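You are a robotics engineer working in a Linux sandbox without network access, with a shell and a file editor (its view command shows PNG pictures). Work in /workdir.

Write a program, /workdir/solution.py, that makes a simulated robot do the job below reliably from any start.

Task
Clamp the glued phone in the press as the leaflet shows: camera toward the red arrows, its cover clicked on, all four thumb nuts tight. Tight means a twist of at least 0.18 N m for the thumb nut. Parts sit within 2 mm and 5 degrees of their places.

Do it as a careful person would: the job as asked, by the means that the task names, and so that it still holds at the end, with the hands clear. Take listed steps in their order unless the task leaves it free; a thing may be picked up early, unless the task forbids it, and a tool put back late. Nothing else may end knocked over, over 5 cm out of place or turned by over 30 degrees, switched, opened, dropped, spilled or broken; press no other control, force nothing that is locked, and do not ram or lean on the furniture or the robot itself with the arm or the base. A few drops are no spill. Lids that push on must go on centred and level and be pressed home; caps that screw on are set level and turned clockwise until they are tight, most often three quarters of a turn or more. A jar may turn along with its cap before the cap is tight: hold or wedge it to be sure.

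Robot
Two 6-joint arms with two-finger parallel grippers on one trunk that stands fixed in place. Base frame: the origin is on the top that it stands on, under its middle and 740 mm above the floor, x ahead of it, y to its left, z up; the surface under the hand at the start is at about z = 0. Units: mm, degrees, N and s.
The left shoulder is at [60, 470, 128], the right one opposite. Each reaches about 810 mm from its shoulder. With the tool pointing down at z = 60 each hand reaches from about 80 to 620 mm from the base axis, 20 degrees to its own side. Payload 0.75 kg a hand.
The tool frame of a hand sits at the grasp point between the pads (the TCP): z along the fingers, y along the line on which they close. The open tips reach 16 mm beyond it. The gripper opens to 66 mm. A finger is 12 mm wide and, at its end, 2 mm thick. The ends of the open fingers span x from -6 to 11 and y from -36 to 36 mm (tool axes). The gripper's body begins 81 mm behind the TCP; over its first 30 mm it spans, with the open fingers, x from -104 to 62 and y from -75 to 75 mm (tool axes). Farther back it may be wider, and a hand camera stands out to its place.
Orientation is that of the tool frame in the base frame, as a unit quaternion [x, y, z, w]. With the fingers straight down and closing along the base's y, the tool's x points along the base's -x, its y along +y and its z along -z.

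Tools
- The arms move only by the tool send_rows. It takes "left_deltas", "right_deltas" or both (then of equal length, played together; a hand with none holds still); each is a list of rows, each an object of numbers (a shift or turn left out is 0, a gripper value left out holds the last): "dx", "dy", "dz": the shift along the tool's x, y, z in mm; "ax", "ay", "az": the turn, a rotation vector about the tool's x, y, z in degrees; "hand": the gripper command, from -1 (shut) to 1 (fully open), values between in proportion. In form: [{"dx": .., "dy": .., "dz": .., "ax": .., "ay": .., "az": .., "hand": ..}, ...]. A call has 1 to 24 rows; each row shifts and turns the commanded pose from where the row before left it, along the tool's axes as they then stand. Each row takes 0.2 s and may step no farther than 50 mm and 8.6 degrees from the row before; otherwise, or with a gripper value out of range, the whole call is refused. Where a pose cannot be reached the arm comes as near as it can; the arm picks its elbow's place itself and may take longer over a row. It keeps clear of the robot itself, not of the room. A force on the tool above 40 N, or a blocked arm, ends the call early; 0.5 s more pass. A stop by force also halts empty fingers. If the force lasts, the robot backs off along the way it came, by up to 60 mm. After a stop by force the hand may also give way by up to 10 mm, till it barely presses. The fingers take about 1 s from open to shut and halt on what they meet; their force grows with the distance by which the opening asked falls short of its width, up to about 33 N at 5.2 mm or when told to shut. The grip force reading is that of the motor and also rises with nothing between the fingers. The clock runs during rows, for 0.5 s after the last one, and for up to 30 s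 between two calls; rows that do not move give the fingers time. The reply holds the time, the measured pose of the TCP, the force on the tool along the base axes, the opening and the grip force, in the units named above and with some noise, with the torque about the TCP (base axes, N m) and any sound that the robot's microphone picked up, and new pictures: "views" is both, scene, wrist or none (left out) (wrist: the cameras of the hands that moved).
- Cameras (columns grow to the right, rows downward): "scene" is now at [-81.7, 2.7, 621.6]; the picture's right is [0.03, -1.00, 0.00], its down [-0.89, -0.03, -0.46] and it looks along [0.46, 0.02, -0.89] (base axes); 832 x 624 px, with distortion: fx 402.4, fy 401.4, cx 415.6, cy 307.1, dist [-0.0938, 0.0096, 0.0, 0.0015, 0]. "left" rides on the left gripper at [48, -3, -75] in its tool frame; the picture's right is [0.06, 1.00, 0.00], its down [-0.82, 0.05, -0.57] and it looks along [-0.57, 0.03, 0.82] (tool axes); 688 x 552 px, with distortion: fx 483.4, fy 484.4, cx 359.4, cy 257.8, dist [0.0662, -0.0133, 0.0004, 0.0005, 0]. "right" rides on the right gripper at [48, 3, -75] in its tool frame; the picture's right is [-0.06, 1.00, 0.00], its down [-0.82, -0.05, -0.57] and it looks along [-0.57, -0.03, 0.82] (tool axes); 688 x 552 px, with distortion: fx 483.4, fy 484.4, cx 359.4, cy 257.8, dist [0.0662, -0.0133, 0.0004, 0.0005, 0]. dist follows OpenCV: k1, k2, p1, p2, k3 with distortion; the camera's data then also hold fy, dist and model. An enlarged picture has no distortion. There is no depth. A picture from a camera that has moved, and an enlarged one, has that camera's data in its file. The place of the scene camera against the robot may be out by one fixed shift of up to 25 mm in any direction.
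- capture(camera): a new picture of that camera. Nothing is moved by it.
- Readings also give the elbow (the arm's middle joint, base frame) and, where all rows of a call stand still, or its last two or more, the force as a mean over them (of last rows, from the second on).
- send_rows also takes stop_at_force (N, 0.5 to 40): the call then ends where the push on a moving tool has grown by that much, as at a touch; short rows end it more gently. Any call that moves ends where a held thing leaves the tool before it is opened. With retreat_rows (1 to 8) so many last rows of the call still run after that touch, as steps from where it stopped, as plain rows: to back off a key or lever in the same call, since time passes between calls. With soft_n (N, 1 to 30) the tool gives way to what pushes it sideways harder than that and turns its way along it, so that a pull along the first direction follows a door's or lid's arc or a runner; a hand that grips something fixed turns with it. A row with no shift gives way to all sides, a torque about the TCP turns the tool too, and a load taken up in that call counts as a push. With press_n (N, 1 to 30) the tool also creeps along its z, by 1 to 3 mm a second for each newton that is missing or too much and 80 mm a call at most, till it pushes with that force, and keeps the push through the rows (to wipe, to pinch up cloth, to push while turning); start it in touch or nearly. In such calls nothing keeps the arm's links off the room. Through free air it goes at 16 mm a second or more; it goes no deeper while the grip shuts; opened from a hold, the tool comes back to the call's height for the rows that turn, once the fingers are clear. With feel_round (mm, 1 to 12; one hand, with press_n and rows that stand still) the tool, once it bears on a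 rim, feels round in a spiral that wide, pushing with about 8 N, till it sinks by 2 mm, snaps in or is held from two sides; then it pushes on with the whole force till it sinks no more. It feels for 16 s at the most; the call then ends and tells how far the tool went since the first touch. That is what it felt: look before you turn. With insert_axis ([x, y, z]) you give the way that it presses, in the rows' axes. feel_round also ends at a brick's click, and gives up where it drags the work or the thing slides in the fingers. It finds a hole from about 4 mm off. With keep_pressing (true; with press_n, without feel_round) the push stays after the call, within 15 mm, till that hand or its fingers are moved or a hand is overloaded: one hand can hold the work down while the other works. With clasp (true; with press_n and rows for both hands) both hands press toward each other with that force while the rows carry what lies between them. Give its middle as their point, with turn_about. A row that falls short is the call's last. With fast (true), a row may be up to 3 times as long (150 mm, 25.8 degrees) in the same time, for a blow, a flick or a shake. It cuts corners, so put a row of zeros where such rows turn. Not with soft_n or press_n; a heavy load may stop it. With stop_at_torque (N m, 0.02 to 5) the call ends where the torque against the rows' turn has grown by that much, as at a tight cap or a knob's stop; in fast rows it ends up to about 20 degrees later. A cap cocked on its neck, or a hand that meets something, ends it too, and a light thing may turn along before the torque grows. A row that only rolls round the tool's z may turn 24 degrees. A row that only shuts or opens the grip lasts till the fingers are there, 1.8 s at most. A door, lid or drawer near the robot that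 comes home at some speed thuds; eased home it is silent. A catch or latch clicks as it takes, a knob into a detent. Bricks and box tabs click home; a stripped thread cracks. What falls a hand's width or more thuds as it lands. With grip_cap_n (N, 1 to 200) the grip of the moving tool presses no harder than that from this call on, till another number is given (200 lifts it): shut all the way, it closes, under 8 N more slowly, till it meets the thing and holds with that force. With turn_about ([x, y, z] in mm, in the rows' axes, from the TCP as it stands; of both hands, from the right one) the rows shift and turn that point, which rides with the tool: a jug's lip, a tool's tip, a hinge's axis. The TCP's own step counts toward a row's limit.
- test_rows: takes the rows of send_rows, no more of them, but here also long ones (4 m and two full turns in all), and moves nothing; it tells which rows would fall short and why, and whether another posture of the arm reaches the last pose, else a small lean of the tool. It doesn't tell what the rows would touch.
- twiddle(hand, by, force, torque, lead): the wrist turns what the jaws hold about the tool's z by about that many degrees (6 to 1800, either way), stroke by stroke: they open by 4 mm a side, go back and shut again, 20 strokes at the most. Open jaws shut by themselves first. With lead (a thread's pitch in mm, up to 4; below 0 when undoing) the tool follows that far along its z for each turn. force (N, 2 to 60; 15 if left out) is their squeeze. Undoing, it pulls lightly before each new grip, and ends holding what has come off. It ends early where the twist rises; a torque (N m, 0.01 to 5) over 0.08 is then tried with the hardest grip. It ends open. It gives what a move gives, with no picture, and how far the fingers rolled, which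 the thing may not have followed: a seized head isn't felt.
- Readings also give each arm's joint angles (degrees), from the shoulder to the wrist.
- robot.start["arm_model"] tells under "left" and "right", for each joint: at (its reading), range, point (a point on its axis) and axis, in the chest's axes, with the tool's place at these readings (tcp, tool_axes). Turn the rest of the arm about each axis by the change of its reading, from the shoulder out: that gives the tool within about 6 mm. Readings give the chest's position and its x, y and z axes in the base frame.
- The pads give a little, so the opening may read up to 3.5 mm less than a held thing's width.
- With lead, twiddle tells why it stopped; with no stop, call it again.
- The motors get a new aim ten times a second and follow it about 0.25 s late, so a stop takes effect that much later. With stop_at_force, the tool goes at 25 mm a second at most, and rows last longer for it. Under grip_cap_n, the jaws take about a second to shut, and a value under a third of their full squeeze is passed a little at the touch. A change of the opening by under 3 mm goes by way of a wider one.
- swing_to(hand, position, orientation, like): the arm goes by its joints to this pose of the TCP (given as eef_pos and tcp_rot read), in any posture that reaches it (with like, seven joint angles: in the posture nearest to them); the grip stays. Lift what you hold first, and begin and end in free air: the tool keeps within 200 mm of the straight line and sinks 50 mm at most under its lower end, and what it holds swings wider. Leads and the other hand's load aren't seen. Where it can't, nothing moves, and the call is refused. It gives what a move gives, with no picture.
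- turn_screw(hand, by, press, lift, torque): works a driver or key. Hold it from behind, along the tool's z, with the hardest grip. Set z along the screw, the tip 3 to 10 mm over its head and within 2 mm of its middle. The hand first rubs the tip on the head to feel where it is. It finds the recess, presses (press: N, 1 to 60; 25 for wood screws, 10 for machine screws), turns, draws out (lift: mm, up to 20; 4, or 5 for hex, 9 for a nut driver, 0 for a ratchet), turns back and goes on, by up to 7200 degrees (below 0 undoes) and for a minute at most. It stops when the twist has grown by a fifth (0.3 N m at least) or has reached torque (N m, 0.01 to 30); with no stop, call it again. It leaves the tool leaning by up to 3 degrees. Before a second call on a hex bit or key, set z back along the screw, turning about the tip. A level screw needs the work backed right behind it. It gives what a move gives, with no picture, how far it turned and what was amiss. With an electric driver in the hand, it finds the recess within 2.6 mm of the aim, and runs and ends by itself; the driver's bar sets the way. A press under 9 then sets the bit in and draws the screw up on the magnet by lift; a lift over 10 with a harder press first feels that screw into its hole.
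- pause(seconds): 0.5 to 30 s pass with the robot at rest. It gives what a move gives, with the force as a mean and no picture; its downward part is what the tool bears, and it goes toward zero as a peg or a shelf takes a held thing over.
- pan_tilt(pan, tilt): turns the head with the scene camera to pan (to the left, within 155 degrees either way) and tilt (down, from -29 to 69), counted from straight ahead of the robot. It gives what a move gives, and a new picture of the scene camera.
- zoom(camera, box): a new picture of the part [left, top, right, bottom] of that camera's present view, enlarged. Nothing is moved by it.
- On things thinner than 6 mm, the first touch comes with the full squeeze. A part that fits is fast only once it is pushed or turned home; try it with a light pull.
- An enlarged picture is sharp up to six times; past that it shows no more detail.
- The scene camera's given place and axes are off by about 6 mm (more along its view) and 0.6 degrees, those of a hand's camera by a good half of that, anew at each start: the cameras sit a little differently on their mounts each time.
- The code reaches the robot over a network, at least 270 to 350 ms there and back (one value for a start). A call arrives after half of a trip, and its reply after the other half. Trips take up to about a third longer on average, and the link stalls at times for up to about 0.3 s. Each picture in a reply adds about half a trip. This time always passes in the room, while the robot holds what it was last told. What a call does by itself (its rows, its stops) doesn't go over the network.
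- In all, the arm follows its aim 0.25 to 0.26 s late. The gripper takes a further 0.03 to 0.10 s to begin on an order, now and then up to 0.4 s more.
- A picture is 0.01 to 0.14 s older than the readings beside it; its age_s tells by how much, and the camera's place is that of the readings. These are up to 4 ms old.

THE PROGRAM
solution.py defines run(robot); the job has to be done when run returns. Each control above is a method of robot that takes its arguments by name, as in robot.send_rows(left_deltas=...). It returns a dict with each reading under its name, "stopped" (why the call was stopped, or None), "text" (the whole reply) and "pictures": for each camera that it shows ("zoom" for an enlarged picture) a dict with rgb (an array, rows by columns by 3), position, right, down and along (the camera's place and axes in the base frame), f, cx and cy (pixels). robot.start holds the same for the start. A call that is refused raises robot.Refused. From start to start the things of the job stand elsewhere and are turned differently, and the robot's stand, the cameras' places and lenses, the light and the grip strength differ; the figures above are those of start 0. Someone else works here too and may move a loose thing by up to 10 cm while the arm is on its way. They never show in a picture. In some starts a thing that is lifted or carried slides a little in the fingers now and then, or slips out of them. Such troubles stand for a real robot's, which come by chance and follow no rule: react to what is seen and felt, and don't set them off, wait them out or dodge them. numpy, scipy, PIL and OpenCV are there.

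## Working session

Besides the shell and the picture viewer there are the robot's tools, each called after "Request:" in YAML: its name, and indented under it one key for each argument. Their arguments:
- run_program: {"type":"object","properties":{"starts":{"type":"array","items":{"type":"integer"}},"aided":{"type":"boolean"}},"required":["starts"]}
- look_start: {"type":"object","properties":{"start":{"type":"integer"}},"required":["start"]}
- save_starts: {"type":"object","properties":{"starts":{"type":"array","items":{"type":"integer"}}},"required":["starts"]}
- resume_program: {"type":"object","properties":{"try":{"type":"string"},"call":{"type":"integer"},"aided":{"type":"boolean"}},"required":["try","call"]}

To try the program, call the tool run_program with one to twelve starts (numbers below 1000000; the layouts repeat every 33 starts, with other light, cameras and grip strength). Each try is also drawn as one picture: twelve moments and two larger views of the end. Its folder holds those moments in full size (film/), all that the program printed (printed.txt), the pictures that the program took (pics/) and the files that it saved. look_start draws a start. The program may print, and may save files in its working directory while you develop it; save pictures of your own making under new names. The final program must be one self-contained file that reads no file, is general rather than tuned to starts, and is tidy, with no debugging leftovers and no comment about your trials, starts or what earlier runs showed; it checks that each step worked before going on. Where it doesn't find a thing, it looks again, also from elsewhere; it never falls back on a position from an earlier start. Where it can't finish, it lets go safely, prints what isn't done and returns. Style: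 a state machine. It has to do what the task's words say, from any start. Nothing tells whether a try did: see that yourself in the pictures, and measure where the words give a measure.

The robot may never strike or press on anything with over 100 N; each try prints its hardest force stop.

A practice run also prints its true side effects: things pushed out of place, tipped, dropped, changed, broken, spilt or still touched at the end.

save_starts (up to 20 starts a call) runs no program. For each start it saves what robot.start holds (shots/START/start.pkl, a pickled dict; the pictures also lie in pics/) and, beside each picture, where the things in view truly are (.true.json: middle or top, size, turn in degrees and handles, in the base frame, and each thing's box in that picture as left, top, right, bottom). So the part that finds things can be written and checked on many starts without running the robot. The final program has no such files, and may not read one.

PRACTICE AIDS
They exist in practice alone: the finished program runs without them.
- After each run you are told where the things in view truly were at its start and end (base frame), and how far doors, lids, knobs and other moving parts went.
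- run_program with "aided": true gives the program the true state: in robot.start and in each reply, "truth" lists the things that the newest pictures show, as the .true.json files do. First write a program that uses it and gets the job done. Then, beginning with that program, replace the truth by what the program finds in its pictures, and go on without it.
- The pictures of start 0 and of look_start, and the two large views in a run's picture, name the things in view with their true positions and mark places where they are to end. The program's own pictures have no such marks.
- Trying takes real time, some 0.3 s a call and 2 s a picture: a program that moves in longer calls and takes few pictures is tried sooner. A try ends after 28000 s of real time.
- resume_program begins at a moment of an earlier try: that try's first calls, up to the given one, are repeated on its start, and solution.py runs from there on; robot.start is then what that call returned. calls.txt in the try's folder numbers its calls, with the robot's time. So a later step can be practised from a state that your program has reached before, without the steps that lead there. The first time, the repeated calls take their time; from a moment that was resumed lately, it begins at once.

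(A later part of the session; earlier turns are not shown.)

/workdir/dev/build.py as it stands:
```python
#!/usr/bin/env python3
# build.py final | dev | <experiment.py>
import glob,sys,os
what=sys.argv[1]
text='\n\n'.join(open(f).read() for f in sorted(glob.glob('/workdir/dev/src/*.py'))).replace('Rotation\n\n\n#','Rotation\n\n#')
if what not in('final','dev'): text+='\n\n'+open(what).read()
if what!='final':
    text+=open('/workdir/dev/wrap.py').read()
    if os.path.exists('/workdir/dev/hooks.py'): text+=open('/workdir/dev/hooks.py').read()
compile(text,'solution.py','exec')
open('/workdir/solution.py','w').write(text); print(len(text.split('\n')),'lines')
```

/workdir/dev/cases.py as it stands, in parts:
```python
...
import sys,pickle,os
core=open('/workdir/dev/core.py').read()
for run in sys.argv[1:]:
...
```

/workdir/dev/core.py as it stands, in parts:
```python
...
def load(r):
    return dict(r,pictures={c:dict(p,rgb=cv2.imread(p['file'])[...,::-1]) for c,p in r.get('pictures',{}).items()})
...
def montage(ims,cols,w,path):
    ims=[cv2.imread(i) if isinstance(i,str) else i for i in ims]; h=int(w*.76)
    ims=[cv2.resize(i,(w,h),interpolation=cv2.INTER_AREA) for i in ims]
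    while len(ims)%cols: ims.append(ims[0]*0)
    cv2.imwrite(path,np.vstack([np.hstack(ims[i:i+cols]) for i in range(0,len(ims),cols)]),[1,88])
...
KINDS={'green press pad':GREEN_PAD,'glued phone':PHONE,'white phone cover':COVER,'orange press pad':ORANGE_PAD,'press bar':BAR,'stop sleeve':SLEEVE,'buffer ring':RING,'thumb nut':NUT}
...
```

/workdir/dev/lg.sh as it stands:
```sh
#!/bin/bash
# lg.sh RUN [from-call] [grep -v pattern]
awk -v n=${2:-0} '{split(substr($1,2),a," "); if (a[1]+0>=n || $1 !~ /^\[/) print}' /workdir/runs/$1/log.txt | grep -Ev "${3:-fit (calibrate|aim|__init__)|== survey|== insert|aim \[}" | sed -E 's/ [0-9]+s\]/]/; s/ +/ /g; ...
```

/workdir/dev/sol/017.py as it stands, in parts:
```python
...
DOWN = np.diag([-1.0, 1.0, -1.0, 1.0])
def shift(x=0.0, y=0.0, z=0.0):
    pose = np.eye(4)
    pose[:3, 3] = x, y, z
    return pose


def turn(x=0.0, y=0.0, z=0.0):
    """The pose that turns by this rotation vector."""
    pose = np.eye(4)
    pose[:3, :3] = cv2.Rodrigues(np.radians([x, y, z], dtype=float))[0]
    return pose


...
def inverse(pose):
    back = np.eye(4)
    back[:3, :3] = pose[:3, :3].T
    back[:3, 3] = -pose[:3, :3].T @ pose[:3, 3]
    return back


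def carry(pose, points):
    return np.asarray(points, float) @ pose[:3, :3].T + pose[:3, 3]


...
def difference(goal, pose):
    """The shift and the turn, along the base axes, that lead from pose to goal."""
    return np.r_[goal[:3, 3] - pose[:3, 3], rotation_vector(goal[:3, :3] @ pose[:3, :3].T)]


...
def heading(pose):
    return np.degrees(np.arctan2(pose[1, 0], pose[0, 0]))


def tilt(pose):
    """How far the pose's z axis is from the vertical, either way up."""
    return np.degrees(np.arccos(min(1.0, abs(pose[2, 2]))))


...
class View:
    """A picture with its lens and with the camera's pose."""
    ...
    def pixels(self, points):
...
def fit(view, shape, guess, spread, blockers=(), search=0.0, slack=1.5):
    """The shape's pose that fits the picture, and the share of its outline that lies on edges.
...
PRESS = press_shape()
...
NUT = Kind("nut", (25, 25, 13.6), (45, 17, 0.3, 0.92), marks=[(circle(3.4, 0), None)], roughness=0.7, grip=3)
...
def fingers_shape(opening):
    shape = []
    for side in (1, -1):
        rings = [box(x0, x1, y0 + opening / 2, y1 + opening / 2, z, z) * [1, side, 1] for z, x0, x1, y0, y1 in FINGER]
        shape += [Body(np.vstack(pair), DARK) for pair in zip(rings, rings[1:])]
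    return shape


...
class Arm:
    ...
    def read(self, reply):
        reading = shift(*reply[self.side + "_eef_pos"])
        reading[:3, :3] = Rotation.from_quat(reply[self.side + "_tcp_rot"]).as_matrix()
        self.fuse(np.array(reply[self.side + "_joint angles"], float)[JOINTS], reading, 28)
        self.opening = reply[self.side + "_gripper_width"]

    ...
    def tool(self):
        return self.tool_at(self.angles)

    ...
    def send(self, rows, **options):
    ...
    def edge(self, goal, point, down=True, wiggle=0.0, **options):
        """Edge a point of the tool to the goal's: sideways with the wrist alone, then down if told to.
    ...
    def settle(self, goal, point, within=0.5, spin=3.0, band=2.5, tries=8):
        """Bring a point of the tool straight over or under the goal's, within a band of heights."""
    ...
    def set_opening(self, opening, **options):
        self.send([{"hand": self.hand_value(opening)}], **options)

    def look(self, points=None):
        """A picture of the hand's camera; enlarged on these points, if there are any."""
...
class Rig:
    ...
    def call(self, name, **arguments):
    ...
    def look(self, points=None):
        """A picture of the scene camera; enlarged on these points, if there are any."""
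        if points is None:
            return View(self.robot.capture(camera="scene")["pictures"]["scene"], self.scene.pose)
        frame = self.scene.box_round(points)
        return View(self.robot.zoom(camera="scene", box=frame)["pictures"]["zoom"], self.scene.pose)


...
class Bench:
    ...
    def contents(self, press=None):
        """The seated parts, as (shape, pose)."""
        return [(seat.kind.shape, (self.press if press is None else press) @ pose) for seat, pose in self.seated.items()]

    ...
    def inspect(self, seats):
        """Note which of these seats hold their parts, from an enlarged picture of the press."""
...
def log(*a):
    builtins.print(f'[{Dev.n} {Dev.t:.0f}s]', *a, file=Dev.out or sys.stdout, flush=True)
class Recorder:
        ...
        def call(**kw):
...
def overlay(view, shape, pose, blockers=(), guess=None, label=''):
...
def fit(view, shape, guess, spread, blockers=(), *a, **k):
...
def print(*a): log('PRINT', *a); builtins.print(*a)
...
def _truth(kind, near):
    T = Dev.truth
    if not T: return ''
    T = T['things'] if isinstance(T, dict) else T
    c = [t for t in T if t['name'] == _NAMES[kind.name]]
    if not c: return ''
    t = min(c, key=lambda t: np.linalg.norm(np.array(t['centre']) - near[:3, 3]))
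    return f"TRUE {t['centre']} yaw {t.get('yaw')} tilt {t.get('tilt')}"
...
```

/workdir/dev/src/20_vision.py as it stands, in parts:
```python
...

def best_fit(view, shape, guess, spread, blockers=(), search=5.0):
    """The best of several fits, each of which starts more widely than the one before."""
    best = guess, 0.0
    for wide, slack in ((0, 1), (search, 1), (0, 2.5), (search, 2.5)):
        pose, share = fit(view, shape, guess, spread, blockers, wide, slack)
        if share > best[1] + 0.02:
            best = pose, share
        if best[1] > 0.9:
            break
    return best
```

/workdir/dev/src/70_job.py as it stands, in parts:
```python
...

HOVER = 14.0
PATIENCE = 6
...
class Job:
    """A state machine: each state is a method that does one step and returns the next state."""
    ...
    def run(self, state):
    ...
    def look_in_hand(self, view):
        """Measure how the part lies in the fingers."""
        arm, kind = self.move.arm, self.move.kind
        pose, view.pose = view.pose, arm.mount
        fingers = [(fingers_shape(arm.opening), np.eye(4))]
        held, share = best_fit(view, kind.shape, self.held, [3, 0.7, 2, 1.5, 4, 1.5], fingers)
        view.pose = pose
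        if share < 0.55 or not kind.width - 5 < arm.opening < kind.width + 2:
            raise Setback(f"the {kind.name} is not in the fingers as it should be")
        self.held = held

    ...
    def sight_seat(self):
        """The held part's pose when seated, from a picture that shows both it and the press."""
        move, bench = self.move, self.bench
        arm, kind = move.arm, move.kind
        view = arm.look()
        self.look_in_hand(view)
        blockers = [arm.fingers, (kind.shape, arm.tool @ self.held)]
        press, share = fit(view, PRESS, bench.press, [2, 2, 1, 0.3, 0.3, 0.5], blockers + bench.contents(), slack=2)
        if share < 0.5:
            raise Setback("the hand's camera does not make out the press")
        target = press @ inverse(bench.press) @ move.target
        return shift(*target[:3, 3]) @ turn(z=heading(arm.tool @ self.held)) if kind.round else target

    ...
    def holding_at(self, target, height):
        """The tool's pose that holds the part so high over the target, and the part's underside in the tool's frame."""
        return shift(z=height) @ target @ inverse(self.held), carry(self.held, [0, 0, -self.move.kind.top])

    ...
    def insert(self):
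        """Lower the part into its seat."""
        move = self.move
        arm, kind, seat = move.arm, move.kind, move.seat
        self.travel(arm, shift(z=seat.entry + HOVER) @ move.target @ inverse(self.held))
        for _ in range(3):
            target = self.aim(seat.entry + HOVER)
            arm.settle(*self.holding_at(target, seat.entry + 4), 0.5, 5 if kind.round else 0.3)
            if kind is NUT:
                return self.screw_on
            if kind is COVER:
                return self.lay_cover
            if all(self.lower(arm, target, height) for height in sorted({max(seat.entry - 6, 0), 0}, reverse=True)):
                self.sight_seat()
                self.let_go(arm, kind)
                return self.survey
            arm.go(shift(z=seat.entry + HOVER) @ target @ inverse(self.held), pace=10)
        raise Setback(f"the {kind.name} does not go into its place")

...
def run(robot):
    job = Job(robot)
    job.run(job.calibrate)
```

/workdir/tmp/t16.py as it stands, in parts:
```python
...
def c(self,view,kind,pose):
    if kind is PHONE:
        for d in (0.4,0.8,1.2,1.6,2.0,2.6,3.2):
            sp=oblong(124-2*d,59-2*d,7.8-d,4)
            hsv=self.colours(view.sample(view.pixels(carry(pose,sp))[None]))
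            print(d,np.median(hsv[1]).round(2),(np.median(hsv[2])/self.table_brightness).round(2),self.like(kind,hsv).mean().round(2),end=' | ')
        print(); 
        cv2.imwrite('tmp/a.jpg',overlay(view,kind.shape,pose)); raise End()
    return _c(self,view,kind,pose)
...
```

```bash
cd /workdir; rm -r dev/sol; cat > tmp/t18.py <<'E'
exec(open('/workdir/dev/core.py').read())
C=[c for f in sorted(glob.glob('cases/*.pkl')) for c in pickle.load(open(f,'rb'))]
ims=[]
for c in C:
    k=globals()[c['kind']]
    if k.name not in sys.argv[1:]: continue
    v=View(dict(c['pic'],rgb=cv2.imread(c['pic']['file'])[...,::-1]),c['mount']); F=[(fingers_shape(c['opening']),np.eye(4))]
    line=f"{c['run'][4:]} {c['n']} {k.name} lean {tilt(c['grasp']):.0f}"
    for sp in ([3,.7,2,1.5,4,1.5],[2,.7,1,.5,.7,.7]):
        h,s=fit(v,k.shape,c['held'],sp,F,slack=1); line+=f" | {s:.2f} {difference(h,inverse(c['grasp']))}"
    T=[t for t in (c['truth'] or []) if KINDS.get(t['name']) is k]
    if T:
        est=c['tool']@h; t=min(T,key=lambda t:np.linalg.norm(est[:3,3]-t['centre'])); line+=f" err {(est[:3,3]-t['centre']).round(1)} tilt {tilt(est):.0f}/{t['tilt']}"
    print(line.replace('  ',' ').replace('  ',' '))
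    u=v.pixels(h[:3,3]).astype(int); im=overlay(v,k.shape,h,F); ims.append(cv2.resize(im[max(0,u[1]-90):u[1]+90,u[0]-120:u[0]+120],(480,360),interpolation=cv2.INTER_CUBIC))
montage(ims[:16],4,480,'tmp/a.jpg')
E
python3 tmp/t18.py ring sleeve
```

```text
start0 186 sleeve lean 0 | 0.92 [-0.61 -1.21 -0.73 0.35 0.18 0.21] | 0.92 [-0.60 -1.20 -0.75 0.31 0.17 0.13] err [ 1.70 -3.90 -1.00] tilt 0/0
start0 188 sleeve lean 0 | 0.89 [-0.62 -1.21 -0.71 0.37 0.18 0.38] | 0.89 [-0.62 -1.21 -0.71 0.37 0.18 0.25] err [ 1.70 -4.20 -0.70] tilt 0/1
start0 195 sleeve lean 0 | 0.68 [-0.35 -1.16 -1.23 -0.06 0.14 0.51] | 0.70 [-0.40 -1.16 -1.11 0.04 0.16 0.43] err [ 1.20 -3.70 -0.10] tilt 0/1
start0 211 sleeve lean 0 | 0.98 [-0.82 -1.21 -0.11 0.10 0.69 0.42] | 0.99 [-0.79 -1.21 -0.15 0.14 0.73 0.31] err [ 1.60 -5.30 -0.40] tilt 0/1
start0 213 sleeve lean 0 | 0.99 [-0.77 -1.20 -0.15 0.05 0.81 0.42] | 0.99 [-0.77 -1.20 -0.16 0.06 0.81 0.42] err [ 1.90 -5.50 -0.80] tilt 0/1
start0 219 sleeve lean 0 | 0.61 [-0.65 -1.16 -0.43 0.09 1.11 0.36] | 0.61 [-0.65 -1.16 -0.44 0.10 1.08 0.41] err [ 1.70 -4.90 -0.50] tilt 0/0
start0 235 sleeve lean 0 | 0.95 [-1.18 -1.20 -0.23 0.40 0.57 0.48] | 0.95 [-1.17 -1.20 -0.26 0.40 0.54 0.35] err [ 0.40 -5.30 -1.40] tilt 1/1
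start0 246 sleeve lean 0 | 0.65 [-1.46 -0.78 0.40 -1.53 1.50 1.06] | 0.63 [-1.73 -1.26 0.46 0.72 0.57 0.55] err [-0.10 -3.60 -2.30] tilt 0/1
start0 260 sleeve lean 0 | 0.94 [-0.26 -1.14 0.17 -0.47 1.72 -0.30] | 0.94 [-0.24 -1.15 0.10 -0.44 1.62 -0.15] err [ 0.20 -4.00 -0.70] tilt 2/2
start0 264 sleeve lean 0 | 0.61 [-0.19 -1.02 -0.11 -0.77 1.30 -0.67] | 0.60 [-0.22 -1.05 -0.04 -0.64 1.38 -0.37] err [-0.50 -4.00 -0.70] tilt 1/1
start2 188 sleeve lean 12 | 0.92 [-1.00 0.48 -1.34 0.08 1.10 -0.17] | 0.92 [-1.15 0.46 -1.16 0.17 0.88 -0.28] err [ 1.00 0.30 -0.70] tilt 0/0
start2 192 sleeve lean 12 | 0.66 [-1.02 0.47 -1.37 -0.32 2.16 -0.14] | 0.66 [-1.01 0.47 -1.40 -0.25 2.10 -0.03] err [1.50 0.10 0.10] tilt 1/1
start2 206 sleeve lean 0 | 0.95 [-0.82 0.46 -1.90 -0.07 -0.47 0.12] | 0.95 [-0.83 0.46 -1.89 -0.06 -0.47 -0.06] err [ 2.30 0.70 -0.60] tilt 0/0
start2 212 sleeve lean 0 | 0.63 [-0.87 0.44 -1.79 0.09 -0.44 0.18] | 0.62 [-0.85 0.45 -1.80 0.05 -0.42 0.14] err [ 1.10 0.00 -0.70] tilt 0/0
start2 227 sleeve lean 12 | 0.88 [-1.11 0.53 -1.24 0.35 1.04 -0.30] | 0.90 [-1.10 0.54 -1.27 0.36 1.01 -0.15] err [ 2.20 0.60 -1.10] tilt 0/0
start2 229 sleeve lean 12 | 0.87 [-1.13 0.54 -1.21 0.26 1.02 -0.28] | 0.86 [-1.12 0.54 -1.24 0.28 1.00 -0.29] err [ 1.80 0.80 -1.20] tilt 0/0
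start2 233 sleeve lean 12 | 0.68 [-0.96 0.53 -1.65 0.43 0.66 -0.08] | 0.68 [-0.99 0.53 -1.60 0.38 0.71 -0.27] err [ 1.60 0.70 -0.70] tilt 1/1
start2 247 sleeve lean 0 | 0.99 [ 1.15 0.58 0.25 0.04 0.59 -0.30] | 0.99 [ 1.17 0.58 0.20 0.05 0.54 -0.05] err [ 2.00 0.30 -1.20] tilt 0/0
start2 251 sleeve lean 0 | 0.75 [ 1.11 0.61 0.18 -0.15 0.12 -0.82] | 0.77 [ 1.09 0.58 0.24 -0.03 0.20 -0.41] err [ 2.40 0.40 -1.10] tilt 0/1
start2 336 ring lean 12 | 0.86 [-0.67 0.45 -1.56 -0.52 0.12 0.17] | 0.86 [-0.68 0.45 -1.55 -0.44 0.15 -0.06] err [ 1.10 0.40 -0.60] tilt 0/1
start2 342 ring lean 12 | 0.71 [-0.81 0.43 -1.32 -0.16 -0.11 0.24] | 0.72 [-0.79 0.43 -1.35 -0.32 -0.08 0.12] err [ 0.90 0.20 -0.40] tilt 0/0
start2 359 ring lean 0 | 0.90 [0.88 0.55 0.13 0.21 0.23 0.39] | 0.90 [0.88 0.55 0.13 0.17 0.12 0.15] err [ 1.70 0.70 -0.80] tilt 0/1
start2 375 ring lean 0 | 0.90 [-0.60 0.44 -2.16 -0.50 -0.23 -0.12] | 0.91 [-0.61 0.43 -2.14 -0.28 -0.16 -0.15] err [ 2.20 0.50 -0.30] tilt 0/0
start2 381 ring lean 0 | 0.79 [-0.74 0.43 -1.93 -0.54 -0.53 0.16] | 0.80 [-0.74 0.43 -1.94 -0.52 -0.46 -0.08] err [ 2.10 0.60 -0.80] tilt 1/0
start2 399 ring lean 12 | 0.91 [-0.30 0.54 1.39 -0.47 -9.43 0.81] | 0.80 [ 0.28 0.54 0.88 0.07 -3.37 0.02] err [ 1.40 0.40 -2.30] tilt 3/1
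start2 401 ring lean 12 | 0.85 [-0.11 0.55 1.07 -0.59 -9.68 1.51] | 0.84 [-0.12 0.54 1.09 -0.43 -9.49 0.99] err [ 1.20 0.20 -2.70] tilt 0/10
start2 403 ring lean 12 | 0.85 [-0.06 0.54 1.01 -0.40 -9.38 2.30] | 0.85 [-0.08 0.55 1.04 -0.56 -9.61 1.69] err [ 0.70 0.30 -2.30] tilt 0/10
start2 405 ring lean 12 | 0.90 [ 1.31 0.59 -0.63 -0.20 -0.38 2.85] | 0.88 [-0.06 0.54 1.00 -0.40 -9.54 2.48] err [ 1.20 -0.20 -2.10] tilt 0/10
```

```bash
cd /workdir; cat > tmp/t18.py <<'E'
exec(open('/workdir/dev/core.py').read())
C=[c for f in sorted(glob.glob('cases/*.pkl')) for c in pickle.load(open(f,'rb'))]
ims=[]
for c in C:
    k=globals()[c['kind']]
    if k.name not in sys.argv[1:]: continue
    v=View(dict(c['pic'],rgb=cv2.imread(c['pic']['file'])[...,::-1]),c['mount']); F=[(fingers_shape(c['opening']),np.eye(4))]
    line=f"{c['run'][4:]} {c['n']} {k.name} lean {tilt(c['grasp']):.0f}"
    g=inverse(c['grasp']); g[:3,3]=c['held'][:3,3]
    for sh,sp in ((k.shape,[2,.7,1,.2,.2,.2]),(k.shape[:1]+k.shape[2:],[2,.7,1,1,4,1]),(k.shape[:1]+k.shape[2:],[2,.7,1,.5,.7,.5])):
        h,s=fit(v,sh,g,sp,F,slack=1); line+=f" | {s:.2f} {difference(h,inverse(c['grasp']))[[0,1,2,4]]}"
    print(line.replace('  ',' ').replace('  ',' '))
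    u=v.pixels(h[:3,3]).astype(int); im=overlay(v,k.shape,h,F); ims.append(cv2.resize(im[max(0,u[1]-75):u[1]+75,u[0]-100:u[0]+100],(480,360),interpolation=cv2.INTER_CUBIC))
montage(ims[-12:],4,480,'tmp/a.jpg')
E
python3 tmp/t18.py ring sleeve | tail -14
```

```text
start2 227 sleeve lean 12 | 0.88 [-1.01 0.57 -1.49 0.55] | 0.94 [-1.09 0.54 -1.28 1.00] | 0.94 [-1.06 0.54 -1.34 0.90]
start2 229 sleeve lean 12 | 0.83 [-1.00 0.57 -1.54 0.51] | 0.90 [-1.06 0.55 -1.37 0.87] | 0.90 [-1.03 0.55 -1.43 0.79]
start2 233 sleeve lean 12 | 0.65 [-0.91 0.58 -1.83 0.25] | 0.59 [-1.11 0.55 -1.36 1.02] | 0.60 [-0.89 0.53 -1.75 0.38]
start2 247 sleeve lean 0 | 0.98 [ 1.26 0.59 -0.00 0.29] | 1.00 [ 1.28 0.59 -0.02 0.33] | 1.00 [ 1.29 0.59 -0.04 0.31]
start2 251 sleeve lean 0 | 0.75 [1.16 0.58 0.08 0.05] | 0.73 [ 1.27 0.60 -0.11 -0.18] | 0.75 [ 1.27 0.60 -0.09 -0.16]
start2 336 ring lean 12 | 0.86 [-0.70 0.44 -1.51 0.04] | 0.97 [-0.65 0.45 -1.60 0.28] | 0.97 [-0.67 0.44 -1.56 0.14]
start2 342 ring lean 12 | 0.71 [-0.80 0.43 -1.35 -0.02] | 0.71 [-0.78 0.42 -1.40 0.15] | 0.71 [-0.79 0.42 -1.38 0.10]
start2 359 ring lean 0 | 0.90 [0.87 0.55 0.14 0.03] | 1.00 [ 0.90 0.55 0.09 -0.18] | 1.00 [ 0.91 0.55 0.09 -0.13]
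start2 375 ring lean 0 | 0.92 [-0.61 0.43 -2.14 -0.05] | 1.00 [-0.57 0.44 -2.21 -0.39] | 1.00 [-0.57 0.44 -2.22 -0.32]
start2 381 ring lean 0 | 0.81 [-0.72 0.43 -1.96 -0.10] | 0.84 [-0.74 0.44 -1.95 -0.30] | 0.85 [-0.74 0.44 -1.96 -0.21]
start2 399 ring lean 12 | 0.93 [ 1.23 0.59 -0.46 0.09] | 0.71 [-2.74 0.40 5.68 7.74] | 0.87 [-1.95 0.43 4.43 -0.46]
start2 401 ring lean 12 | 0.91 [ 1.30 0.58 -0.59 -0.04] | 0.94 [ 1.15 0.57 -0.34 0.85] | 0.94 [ 1.18 0.57 -0.40 0.57]
start2 403 ring lean 12 | 0.93 [ 1.29 0.59 -0.57 -0.05] | 0.97 [ 1.12 0.57 -0.29 1.01] | 0.97 [ 1.15 0.57 -0.34 0.70]
start2 405 ring lean 12 | 0.93 [ 1.30 0.59 -0.59 -0.07] | 0.94 [ 1.10 0.57 -0.25 1.21] | 0.95 [ 1.15 0.57 -0.35 0.70]
```

View /workdir/tmp/a.jpg

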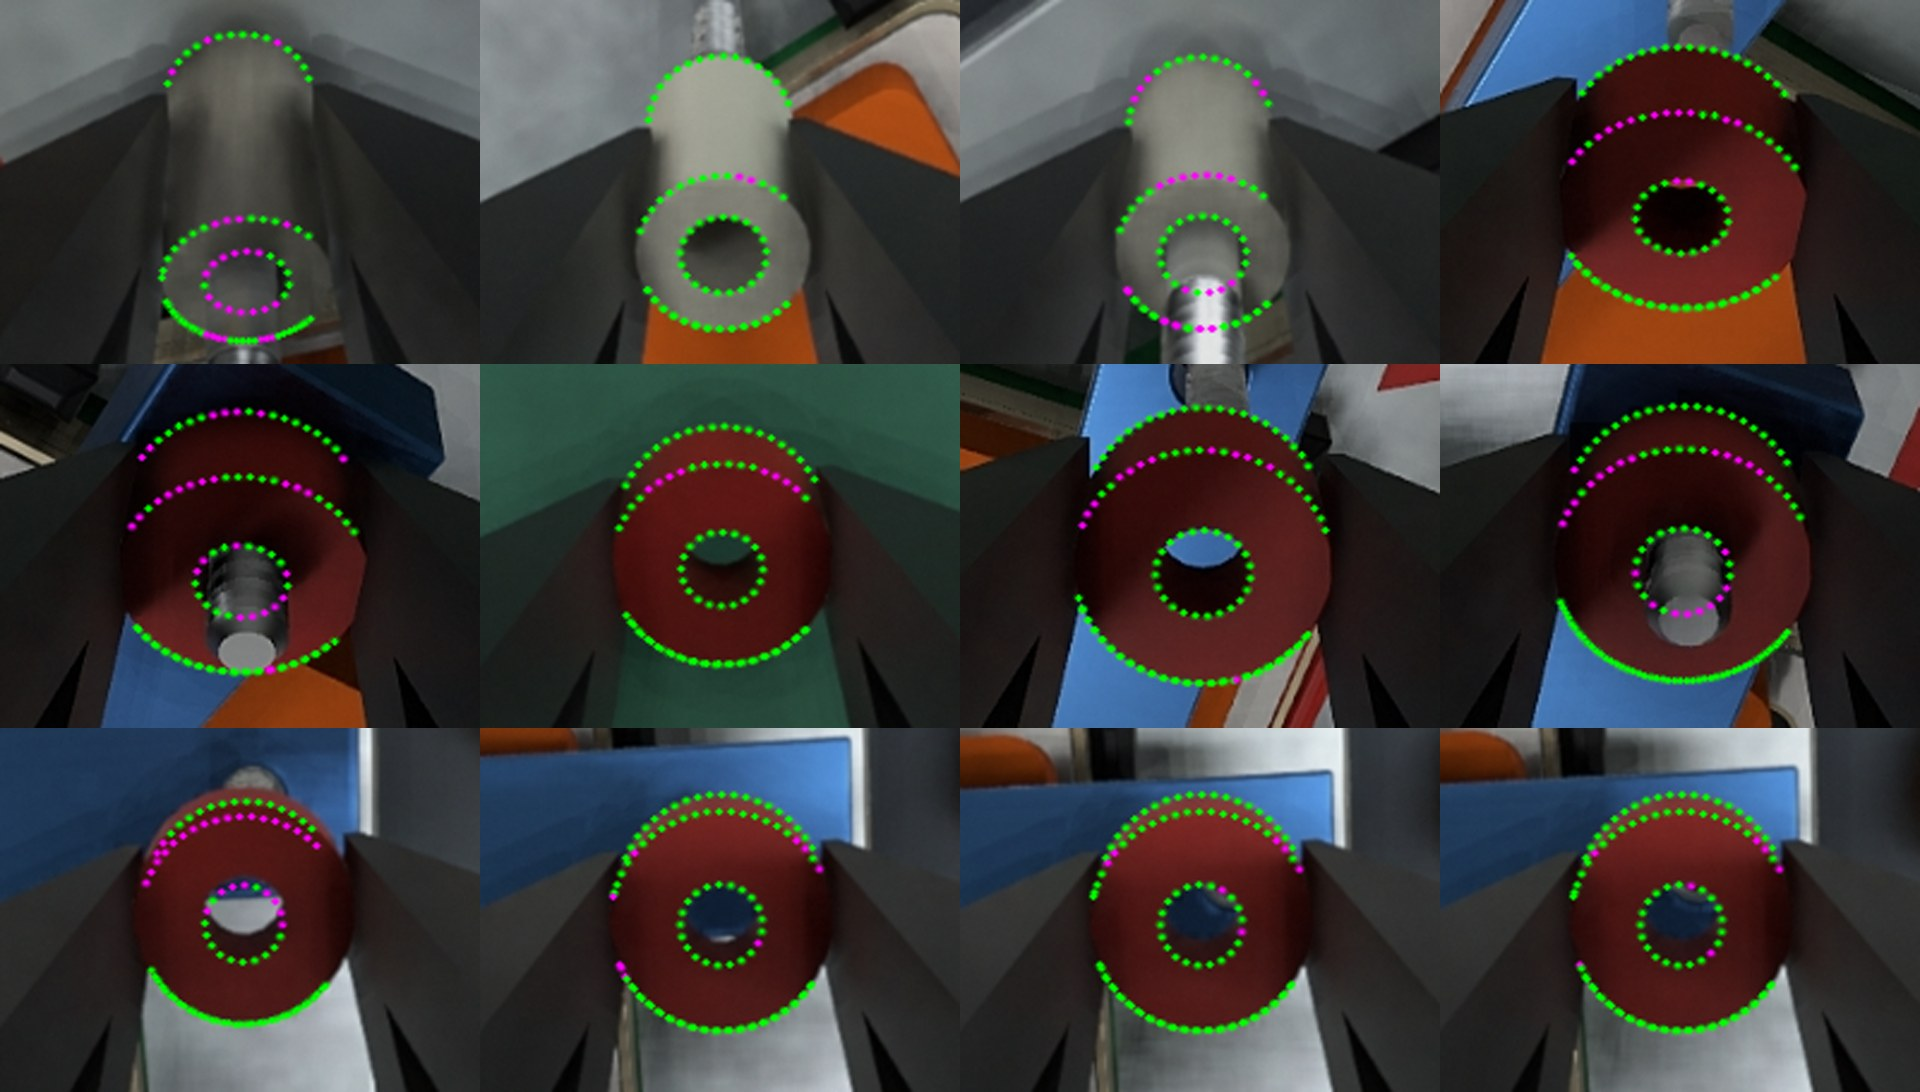

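```bash
cd /workdir; ls runs/017_start2/states | tr '\n' ' '; sed -n 380,390p runs/017_start2/calls.txt | cut -c1-150; python3 - <<'E'
p='dev/src/20_vision.py'; s=open(p).read()
a=s.index('def best_fit(')
s=s[:a]+'''def best_fit(view, shape, guess, spread, blockers=(), search=5.0):
    """The best of several fits, each of which starts more freely than the one before."""
    best = guess, 0.0
    for wide, slack, turns in ((0, 1, 0), (search, 1, 0), (0, 1.5, 1), (search, 2.5, 1)):
        pose = fit(view, shape, guess, np.multiply(spread, [1, 1, 1] + [turns] * 3), blockers, wide, slack)[0]
        pose, share = fit(view, shape, pose, spread, blockers, slack=0.6)
        if share > best[1] + 0.04:
            best = pose, share
        if best[1] > 0.9:
            break
    return best
'''
open(p,'w').write(s)
p='dev/src/70_job.py'; s=open(p).read()
s=s.replace("[3, 0.7, 2, 1.5, 4, 1.5], fingers)","[3, 0.7, 2, 1, 2, 1.5], fingers)")
s=s.replace("[2, 2, 1, 0.3, 0.3, 0.5], blockers + bench.contents(), slack=2)","[0.7, 0.7, 0.5, 0.05, 0.05, 0.1], blockers + bench.contents(), slack=2)")
s=s.replace("arm.settle(*self.holding_at(target, seat.entry + 4), 0.5, 5 if kind.round else 0.3)","arm.settle(*self.holding_at(target, seat.entry + 6), 0.7, 5 if kind.round else 0.35, 3, 5)")
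s=s.replace("HOVER = 14.0","HOVER = 15.0")
open(p,'w').write(s)
E
cat > dev/x5.py <<'E'
def show(r):
    log('REPLY', {k: v for k, v in r.items() if k in ('stopped',)}, ' | '.join(l for l in r['text'].split('\n') if not any(w in l for w in ('elbow', 'chest', 'head pan', 'tcp_rot'))))
def where(job, label):
    arm = job.move.arm; v = arm.look(); b = job.bench
    goal = b.press @ job.move.seat.pose
    log(label, 'tool in seat', (inverse(goal) @ arm.tool @ job.held)[:3, 3], 'tilt', difference(shift(*arm.tool[:3,3]) @ turn(z=heading(arm.tool @ DOWN)) @ DOWN, arm.tool)[3:5], 'q', arm.angles, _truth(NUT, goal))
def screw_on(job):
    arm, rig = job.move.arm, job.rig
    target = job.sight_seat()
    goal, bottom = job.holding_at(target, 8 - 4)
    show(arm.edge(goal, bottom, learn=False)); where(job, 'down')
    goal, bottom = job.holding_at(target, 8 - 5)
    show(arm.edge(goal, bottom, learn=False)); where(job, 'down')
    for by in (360, 720, 1800, 1800):
        r = rig.call('twiddle', hand=arm.side, by=by, force=15, torque=0.22, lead=1.0); show(r); where(job, f'twiddled {by}')
    rig.call('send_rows', **{arm.side + '_deltas': [{'dz': -20.0}, {'dz': -20.0}]}); where(job, 'up')
    return None
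Job.screw_on = screw_on
def resumed(job, name):
    job.bench.inspect([job.move.seat]); job.move = None
    for s in job.steps[6]: job.bench.seated.setdefault(s, s.pose)
    job.run(job.survey)
E
python3 dev/build.py dev/x5.py; echo "017_start2 383" > dev/resume.txt
```

```text
103.pkl 140.pkl 142.pkl 149.pkl 174.pkl 194.pkl 214.pkl 235.pkl 253.pkl 278.pkl 320.pkl 344.pkl 363.pkl 383.pkl 406.pkl 45.pkl 64.pkl 88.pkl 380 713.2 s send_rows
381 713.6 s capture
382 716.0 s send_rows
383 717.9 s send_rows
384 722.3 s send_rows
385 722.7 s zoom
386 723.4 s capture
387 724.2 s zoom
388 729.4 s send_rows
389 729.8 s capture
390 731.6 s send_rows
1640 lines
```

Request:
resume_program:
  try: "017_start2"
  call: 383
  aided: true

```text
start 2: the program ran to its end; ended at 902 s after 32 calls; force stops 0; side effects: pr nut0 is still touched; picture: runs/018_start2/film.png
truly, at the start (base frame, mm): green press pad middle [263.0, 167.0, 17.0], turned -90.0 degrees; glued phone middle [407.0, 167.0, 18.0], turned -90.0 degrees; orange press pad middle [422.0, 264.0, 11.0], turned -54.0 degrees; press bar middle [389.0, -161.0, 11.0], turned -90.0 degrees; press bar middle [445.0, -161.0, 11.0], turned -90.0 degrees; stop sleeve middle [419.0, -45.0, 18.0], turned 0.0 degrees; buffer ring middle [213.0, -264.0, 10.0], turned -73.0 degrees; stop sleeve middle [412.0, -16.0, 18.0], turned -93.0 degrees; buffer ring middle [127.0, -258.0, 4.0], turned 76.0 degrees; stop sleeve middle [267.0, -174.0, 18.0], turned -136.0 degrees; buffer ring middle [109.0, -111.0, 4.0], turned 112.0 degrees; stop sleeve middle [194.0, -21.0, 18.0], turned -123.0 degrees; buffer ring middle [137.0, -207.0, 4.0], turned -80.0 degrees; white phone cover middle [263.0, 270.0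, 15.0], turned -90.0 degrees; thumb nut middle [139.0, 175.0, 7.0], turned 87.0 degrees; thumb nut middle [351.0, -71.0, 13.0], turned -174.0 degrees
truly, at the end (base frame, mm): green press pad middle [308.0, 33.0, 31.0], turned -93.0 degrees; glued phone middle [308.0, 32.0, 38.0], turned -93.0 degrees; orange press pad middle [308.0, 31.0, 48.0], turned -93.0 degrees; press bar middle [274.0, 32.0, 59.0], turned -93.0 degrees; press bar middle [343.0, 28.0, 56.0], turned -93.0 degrees; stop sleeve middle [340.0, -17.0, 33.0], turned 27.0 degrees; buffer ring middle [213.0, -264.0, 10.0], turned -73.0 degrees; stop sleeve middle [276.0, 81.0, 49.0], turned -111.0 degrees; buffer ring middle [127.0, -258.0, 4.0], turned 76.0 degrees; stop sleeve middle [270.0, -14.0, 36.0], turned -145.0 degrees; buffer ring middle [276.0, 77.0, 75.0], turned 139.0 degrees; white phone cover middle [309.0, 31.0, 42.0], turned -92.0 degrees; thumb nut middle [277.0, 75.0, 90.0], turned -38.0 degrees; thumb nut middle [351.0, -71.0, 13.0], turned -174.0 degrees; thumb nut middle [195.0, -99.0, 13.0], turned -27.0 degrees; thumb nut middle [290.0, -135.0, 13.0], turned -20.0 degrees
```

```bash
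cd /workdir; dev/lg.sh 018_start2 388 'fit ' | cut -c1-1000 | head -60; grep REPLY runs/018_start2/log.txt | cut -c1-900
```

```text
[391] edge [0.12 -1.53 3.16 0.19] tilt [-0.14 -0.49] {'down': np.False_}
[392] edge [0.18 -0.39 3.28 0.14] tilt [0.17 -0.58] {'down': np.False_}
[392] settle True [0.18 -0.39 1.28 0.14]
[393] edge [-0.96 -0.34 -0.18 -0.02] tilt [0.14 -0.59] 
[394] set_opening 0 -> 23.9
[395] == insert nut left from [142.84 174.84 6.97] t0 to [276.69 73.51 65.80] lean 0 cost 0.0 seat
[397] look_in_hand [-0.48 0.57 -3.04 -0.38 -2.66 0.08] w 23.1 est [276.99 73.40 91.69] TRUE [275.0, 74.0, 92.0] yaw 99.0 tilt 1
[397] sight_seat off [0.31 0.13 0.12 0.00 0.00 -0.43] part in seat [-0.01 -0.24 25.77 -2.47 -0.99 -0.01]
[399] look_in_hand [-0.66 0.54 -2.85 -0.04 -3.13 0.17] w 23.1 est [276.56 73.56 89.27] TRUE [275.0, 74.0, 90.0] yaw 99.0 tilt 3
[399] sight_seat off [0.17 0.25 0.17 0.00 0.00 -0.37] part in seat [-0.30 -0.19 23.30 -0.31 -0.04 0.00]
[399] aim [0.17 0.25 0.17 0.00 0.00 -0.37]
[400] edge [-0.10 -0.08 0.83 0.03] tilt [-0.03 -0.17] {'down': np.True_}
[400] settle True [-0.10 -0.08 -0.67 0.03]
[400] == screw_on nut left from [142.84 174.84 6.97] t0 to [276.69 73.51 65.80] lean 0 cost 0.0 seat
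[401] look_in_hand [-0.68 0.52 -2.85 0.08 -3.25 0.23] w 23.1 est [276.36 73.78 80.46] TRUE [274.0, 74.0, 81.0] yaw 99.0 tilt 3
[401] sight_seat off [0.34 0.17 0.12 0.00 0.00 -0.46] part in seat [-0.68 0.10 14.54 -0.00 0.25 -0.00]
[402] edge [0.39 -0.13 -3.27 0.03] tilt [0.25 -0.13] {'learn': False}
[402] REPLY {'stopped': None} time_s: 743.5 | left_eef_pos: [273.0, 74.4, 85.2] | left_wrist_force: [5.3, -6.1, 16.5] | left_moment: [0.41, 0.21, -0.03] | left_gripper_wi
[403] down tool in seat [-0.67 0.14 7.14] tilt [-2.69 -1.69] q [60.93 23.84 84.44 1.98 75.02 0.03] TRUE [274.0, 74.0, 74.0] yaw 99.0 tilt 2
[404] edge [-1.02 0.48 -1.74 0.04] tilt [0.74 0.34] {'learn': False}
[404] REPLY {'stopped': None} time_s: 745.7 | left_eef_pos: [274.3, 74.0, 82.6] | left_wrist_force: [2.9, -4.7, 9.7] | left_moment: [0.27, 0.18, 0.0] | left_gripper_width
[405] down tool in seat [0.66 -0.29 4.95] tilt [-2.20 -1.24] q [60.88 23.72 85.05 1.82 73.89 0.01] TRUE [275.0, 73.0, 72.0] yaw 99.0 tilt 0
[406] STOPPED twiddle the arm has no room for the strokes
[406] REPLY {'stopped': 'the arm has no room for the strokes'} time_s: 775.5 | left_eef_pos: [273.8, 73.7, 85.4] | left_wrist_force: [-2.2, 2.1, 1.0] | left_moment: [-0.3
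[407] twiddled 360 tool in seat [-1.55 0.12 7.64] tilt [-3.23 -1.26] q [61.16 24.01 84.07 1.30 75.42 -128.30] TRUE [275.0, 74.0, 71.0] yaw -55.0 tilt 0
[408] STOPPED twiddle the arm has no room for the strokes
[408] REPLY {'stopped': 'the arm has no room for the strokes'} time_s: 804.1 | left_eef_pos: [273.9, 73.8, 85.8] | left_wrist_force: [3.8, -5.0, 2.4] | left_moment: [0.21
[409] twiddled 720 tool in seat [-1.52 0.82 8.10] tilt [-3.47 -1.22] q [61.19 24.05 83.93 1.16 75.70 -148.56] TRUE [275.0, 73.0, 71.0] yaw -130.0 tilt 0
[410] REPLY {'stopped': None} time_s: 872.4 | left_eef_pos: [274.5, 73.4, 85.9] | left_wrist_force: [-1.9, 2.9, -1.8] | left_mean force: [-1.05, 1.95, -0.78] | left_momen
[411] twiddled 1800 tool in seat [-0.97 0.17 8.13] tilt [-3.05 -1.42] q [61.00 24.02 83.97 1.53 75.42 -148.92] TRUE [275.0, 73.0, 70.0] yaw -24.0 tilt 0
[412] STOPPED twiddle the arm has no room for the strokes
[412] REPLY {'stopped': 'the arm has no room for the strokes'} time_s: 899.7 | left_eef_pos: [274.4, 73.4, 86.2] | left_wrist_force: [1.9, -2.6, 0.9] | left_moment: [0.01
[413] twiddled 1800 tool in seat [-1.02 0.44 8.46] tilt [-3.09 -1.54] q [60.94 24.01 83.92 1.63 75.57 -149.15] TRUE [275.0, 73.0, 70.0] yaw -35.0 tilt 0
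[415] up tool in seat [0.57 2.23 29.91] tilt [-5.00 -2.32] q [60.78 24.14 79.57 1.37 81.85 -149.42] TRUE [277.0, 75.0, 90.0] yaw -38.0 tilt 8
[415] cpu 4
[402 744s] REPLY {'stopped': None} time_s: 743.5 | left_eef_pos: [273.0, 74.4, 85.2] | left_wrist_force: [5.3, -6.1, 16.5] | left_moment: [0.41, 0.21, -0.03] | left_gripper_width: 23.1 | left_grip_force: 31.1 | left_joint angles: [60.8, 23.8, 0.0, 84.5, 2.0, 75.0, -0.1] | right_eef_pos: [323.6, -309.4, 291.5] | right_wrist_force: [-0.8, -0.3, -0.3] | right_moment: [-0.04, -0.06, -0.02] | right_gripper_width: 29.8 | right_grip_force: 0.0 | right_joint angles: [29.0, -8.3, 0.0, 87.3, 3.7, 101.4, 35.4] | left joints allow a turn about the tool's z of: [170.0, -170.0]
[404 746s] REPLY {'stopped': None} time_s: 745.7 | left_eef_pos: [274.3, 74.0, 82.6] | left_wrist_force: [2.9, -4.7, 9.7] | left_moment: [0.27, 0.18, 0.0] | left_gripper_width: 23.1 | left_grip_force: 30.3 | left_joint angles: [60.8, 23.7, 0.0, 85.1, 1.8, 73.8, -0.1] | right_eef_pos: [323.7, -309.4, 291.4] | right_wrist_force: [-0.7, -0.1, -0.4] | right_moment: [-0.02, -0.06, -0.01] | right_gripper_width: 29.8 | right_grip_force: 0.2 | right_joint angles: [29.0, -8.3, 0.0, 87.3, 3.7, 101.4, 35.4] | left joints allow a turn about the tool's z of: [170.0, -170.0]
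[406 776s] REPLY {'stopped': 'the arm has no room for the strokes'} time_s: 775.5 | left_eef_pos: [273.8, 73.7, 85.4] | left_wrist_force: [-2.2, 2.1, 1.0] | left_moment: [-0.31, -0.25, 0.06] | left_gripper_width: 25.1 | left_grip_force: 14.0 | left_joint angles: [61.0, 24.1, 0.0, 83.9, 1.6, 75.4, -128.4] | right_eef_pos: [323.9, -309.2, 291.1] | right_wrist_force: [-0.2, 0.0, -0.5] | right_moment: [-0.01, -0.06, -0.02] | right_gripper_width: 29.8 | right_grip_force: 0.1 | right_joint angles: [29.0, -8.3, 0.0, 87.3, 3.7, 101.4, 35.4] | fingers rolled: 153.0 | strokes: 5 | stopped: the arm has no room for the strokes
[408 804s] REPLY {'stopped': 'the arm has no room for the strokes'} time_s: 804.1 | left_eef_pos: [273.9, 73.8, 85.8] | left_wrist_force: [3.8, -5.0, 2.4] | left_moment: [0.21, 0.17, 0.1] | left_gripper_width: 24.8 | left_grip_force: 14.3 | left_joint angles: [61.0, 24.2, 0.0, 83.7, 1.4, 75.8, -148.6] | right_eef_pos: [324.0, -309.2, 291.0] | right_wrist_force: [-0.4, 0.0, -0.4] | right_moment: [-0.03, -0.01, 0.0] | right_gripper_width: 29.8 | right_grip_force: 0.1 | right_joint angles: [29.0, -8.2, 0.0, 87.3, 3.7, 101.4, 35.4] | fingers rolled: 73.0 | strokes: 3 | stopped: the arm has no room for the strokes
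[410 872s] REPLY {'stopped': None} time_s: 872.4 | left_eef_pos: [274.5, 73.4, 85.9] | left_wrist_force: [-1.9, 2.9, -1.8] | left_mean force: [-1.05, 1.95, -0.78] | left_moment: [-0.25, -0.14, 0.05] | left_gripper_width: 59.5 | left_grip_force: 0.1 | left_joint angles: [60.8, 24.2, 0.0, 83.7, 1.8, 75.5, -149.1] | right_eef_pos: [324.0, -309.1, 290.8] | right_wrist_force: [0.2, 0.1, 0.2] | right_mean force: [-0.05, -0.09, -0.19] | right_moment: [-0.01, 0.01, -0.03] | right_gripper_width: 29.8 | right_grip_force: 0.0 | right_joint angles: [29.0, -8.2, 0.0, 87.3, 3.8, 101.4, 35.4] | fingers rolled: 247.0 | strokes: 6
[412 900s] REPLY {'stopped': 'the arm has no room for the strokes'} time_s: 899.7 | left_eef_pos: [274.4, 73.4, 86.2] | left_wrist_force: [1.9, -2.6, 0.9] | left_moment: [0.01, 0.05, 0.07] | left_gripper_width: 25.2 | left_grip_force: 14.9 | left_joint angles: [60.8, 24.2, 0.0, 83.6, 1.9, 75.6, -149.1] | right_eef_pos: [324.0, -309.1, 290.8] | right_wrist_force: [0.5, -0.4, -0.2] | right_moment: [0.01, 0.02, 0.05] | right_gripper_width: 29.8 | right_grip_force: 0.1 | right_joint angles: [29.0, -8.2, 0.0, 87.3, 3.8, 101.4, 35.4] | fingers rolled: 11.0 | strokes: 3 | stopped: the arm has no room for the strokes
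```

```bash
cd /workdir
cat > dev/x5.py <<'E'
def show(label, arm, r):
    t = next((l for l in r['text'].split('\n') if 'mean' in l and arm.side in l), '')
    log(label, 'mz', r[arm.side + '_moment'], 'w', arm.opening, 'grip', r[arm.side + '_grip_force'], 'q-aim', arm.angles - arm.aims, 'q6 %.1f' % arm.angles[5], t, r['stopped'] or '')
def where(job, label):
    arm = job.move.arm; v = arm.look(); b = job.bench
    goal = b.press @ job.move.seat.pose
    log(label, 'tip in seat', carry(inverse(goal) @ arm.tool, [0, 0, 16]), 'tilt', difference(shift(*arm.tool[:3,3]) @ turn(z=heading(arm.tool @ DOWN)) @ DOWN, arm.tool)[3:5], _truth(NUT, goal))
def roll(arm, by, pace=24, **o):
    count = int(abs(by) / pace) + 1
    arm.aims = arm.aims - np.r_[0, 0, 0, 0, 0, arm.sign * by]; arm.command = arm.command @ turn(z=by)
    return arm.send([{'az': by / count}] * count + [{'az': 0.0}] * 2, **o)
def screw_on(job):
    arm, rig = job.move.arm, job.rig
    target = job.sight_seat()
    for i in range(2):
        goal, bottom = job.holding_at(target, 4)
        arm.edge(goal, bottom, learn=False); where(job, 'down')
    for k in range(9):
        if k == 0: arm.set_opening(0, grip_cap_n=12)
        r = roll(arm, arm.sign * arm.aims[5] + 160); show(f'stroke {k}', arm, r); where(job, '   ')
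        tight = abs(r[arm.side + '_moment'][2]) > 0.15
        arm.set_opening(38)
        r = roll(arm, -320); show('  back', arm, r)
        goal = target @ turn(z=heading(arm.tool @ DOWN) - heading(target)) @ DOWN @ shift(z=-16 + 4)
        arm.edge(goal, [0, 0, 16], learn=False)
        if tight: break
        arm.set_opening(0, grip_cap_n=12)
    arm.set_opening(0, grip_cap_n=200)
    for k in range(14):
        r = roll(arm, 2.5); show(f'step {k}', arm, r)
        if k % 3 == 2: where(job, '   ')
        if abs(r[arm.side + '_moment'][2]) > 0.7: break
    arm.set_opening(38); where(job, 'open')
    rig.call('send_rows', **{arm.side + '_deltas': [{'dz': -20.0}, {'dz': -20.0}]}); where(job, 'up')
    return None
Job.screw_on = screw_on
_l = Job.look_in_hand
def look_in_hand(s, view):
    h = s.held; _l(s, view); s.held[:3, :3] = h[:3, :3]
Job.look_in_hand = look_in_hand
def resumed(job, name):
    job.bench.inspect([job.move.seat]); job.move = None
    for s in job.steps[6]: job.bench.seated.setdefault(s, s.pose)
    job.run(job.survey)
E
python3 dev/build.py dev/x5.py
```

```text
1662 lines
```

Request:
resume_program:
  try: "017_start2"
  call: 383
  aided: true

```text
start 2: the program ran to its end; ended at 875 s after 88 calls; force stops 0; side effects: none; picture: runs/019_start2/film.png
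truly, at the start (base frame, mm): green press pad middle [263.0, 167.0, 17.0], turned -90.0 degrees; glued phone middle [407.0, 167.0, 18.0], turned -90.0 degrees; orange press pad middle [422.0, 264.0, 11.0], turned -54.0 degrees; press bar middle [389.0, -161.0, 11.0], turned -90.0 degrees; press bar middle [445.0, -161.0, 11.0], turned -90.0 degrees; stop sleeve middle [419.0, -45.0, 18.0], turned 0.0 degrees; buffer ring middle [213.0, -264.0, 10.0], turned -73.0 degrees; stop sleeve middle [412.0, -16.0, 18.0], turned -93.0 degrees; buffer ring middle [127.0, -258.0, 4.0], turned 76.0 degrees; stop sleeve middle [267.0, -174.0, 18.0], turned -136.0 degrees; buffer ring middle [109.0, -111.0, 4.0], turned 112.0 degrees; stop sleeve middle [194.0, -21.0, 18.0], turned -123.0 degrees; buffer ring middle [137.0, -207.0, 4.0], turned -80.0 degrees; white phone cover middle [263.0, 270.0, 15.0], turned -90.0 degrees; thumb nut middle [139.0, 175.0, 7.0], turned 87.0 degrees; thumb nut middle [351.0, -71.0, 13.0], turned -174.0 degrees
truly, at the end (base frame, mm): green press pad middle [309.0, 26.0, 19.0], turned -91.0 degrees; glued phone middle [310.0, 26.0, 26.0], turned -91.0 degrees; orange press pad middle [308.0, 27.0, 35.0], turned -90.0 degrees; press bar middle [274.0, 27.0, 46.0], turned -91.0 degrees; press bar middle [344.0, 26.0, 46.0], turned -91.0 degrees; stop sleeve middle [343.0, -22.0, 28.0], turned 30.0 degrees; buffer ring middle [213.0, -264.0, 10.0], turned -73.0 degrees; stop sleeve middle [275.0, 75.0, 28.0], turned -109.0 degrees; buffer ring middle [127.0, -258.0, 4.0], turned 76.0 degrees; stop sleeve middle [273.0, -22.0, 28.0], turned -143.0 degrees; buffer ring middle [275.0, 74.0, 55.0], turned 140.0 degrees; stop sleeve middle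 [344.0, 74.0, 28.0], turned -128.0 degrees; buffer ring middle [345.0, 74.0, 55.0], turned -78.0 degrees; white phone cover middle [310.0, 26.0, 30.0], turned -90.0 degrees; thumb nut middle [275.0, 75.0, 66.0], turned 61.0 degrees; thumb nut middle [351.0, -71.0, 13.0], turned -174.0 degrees
```

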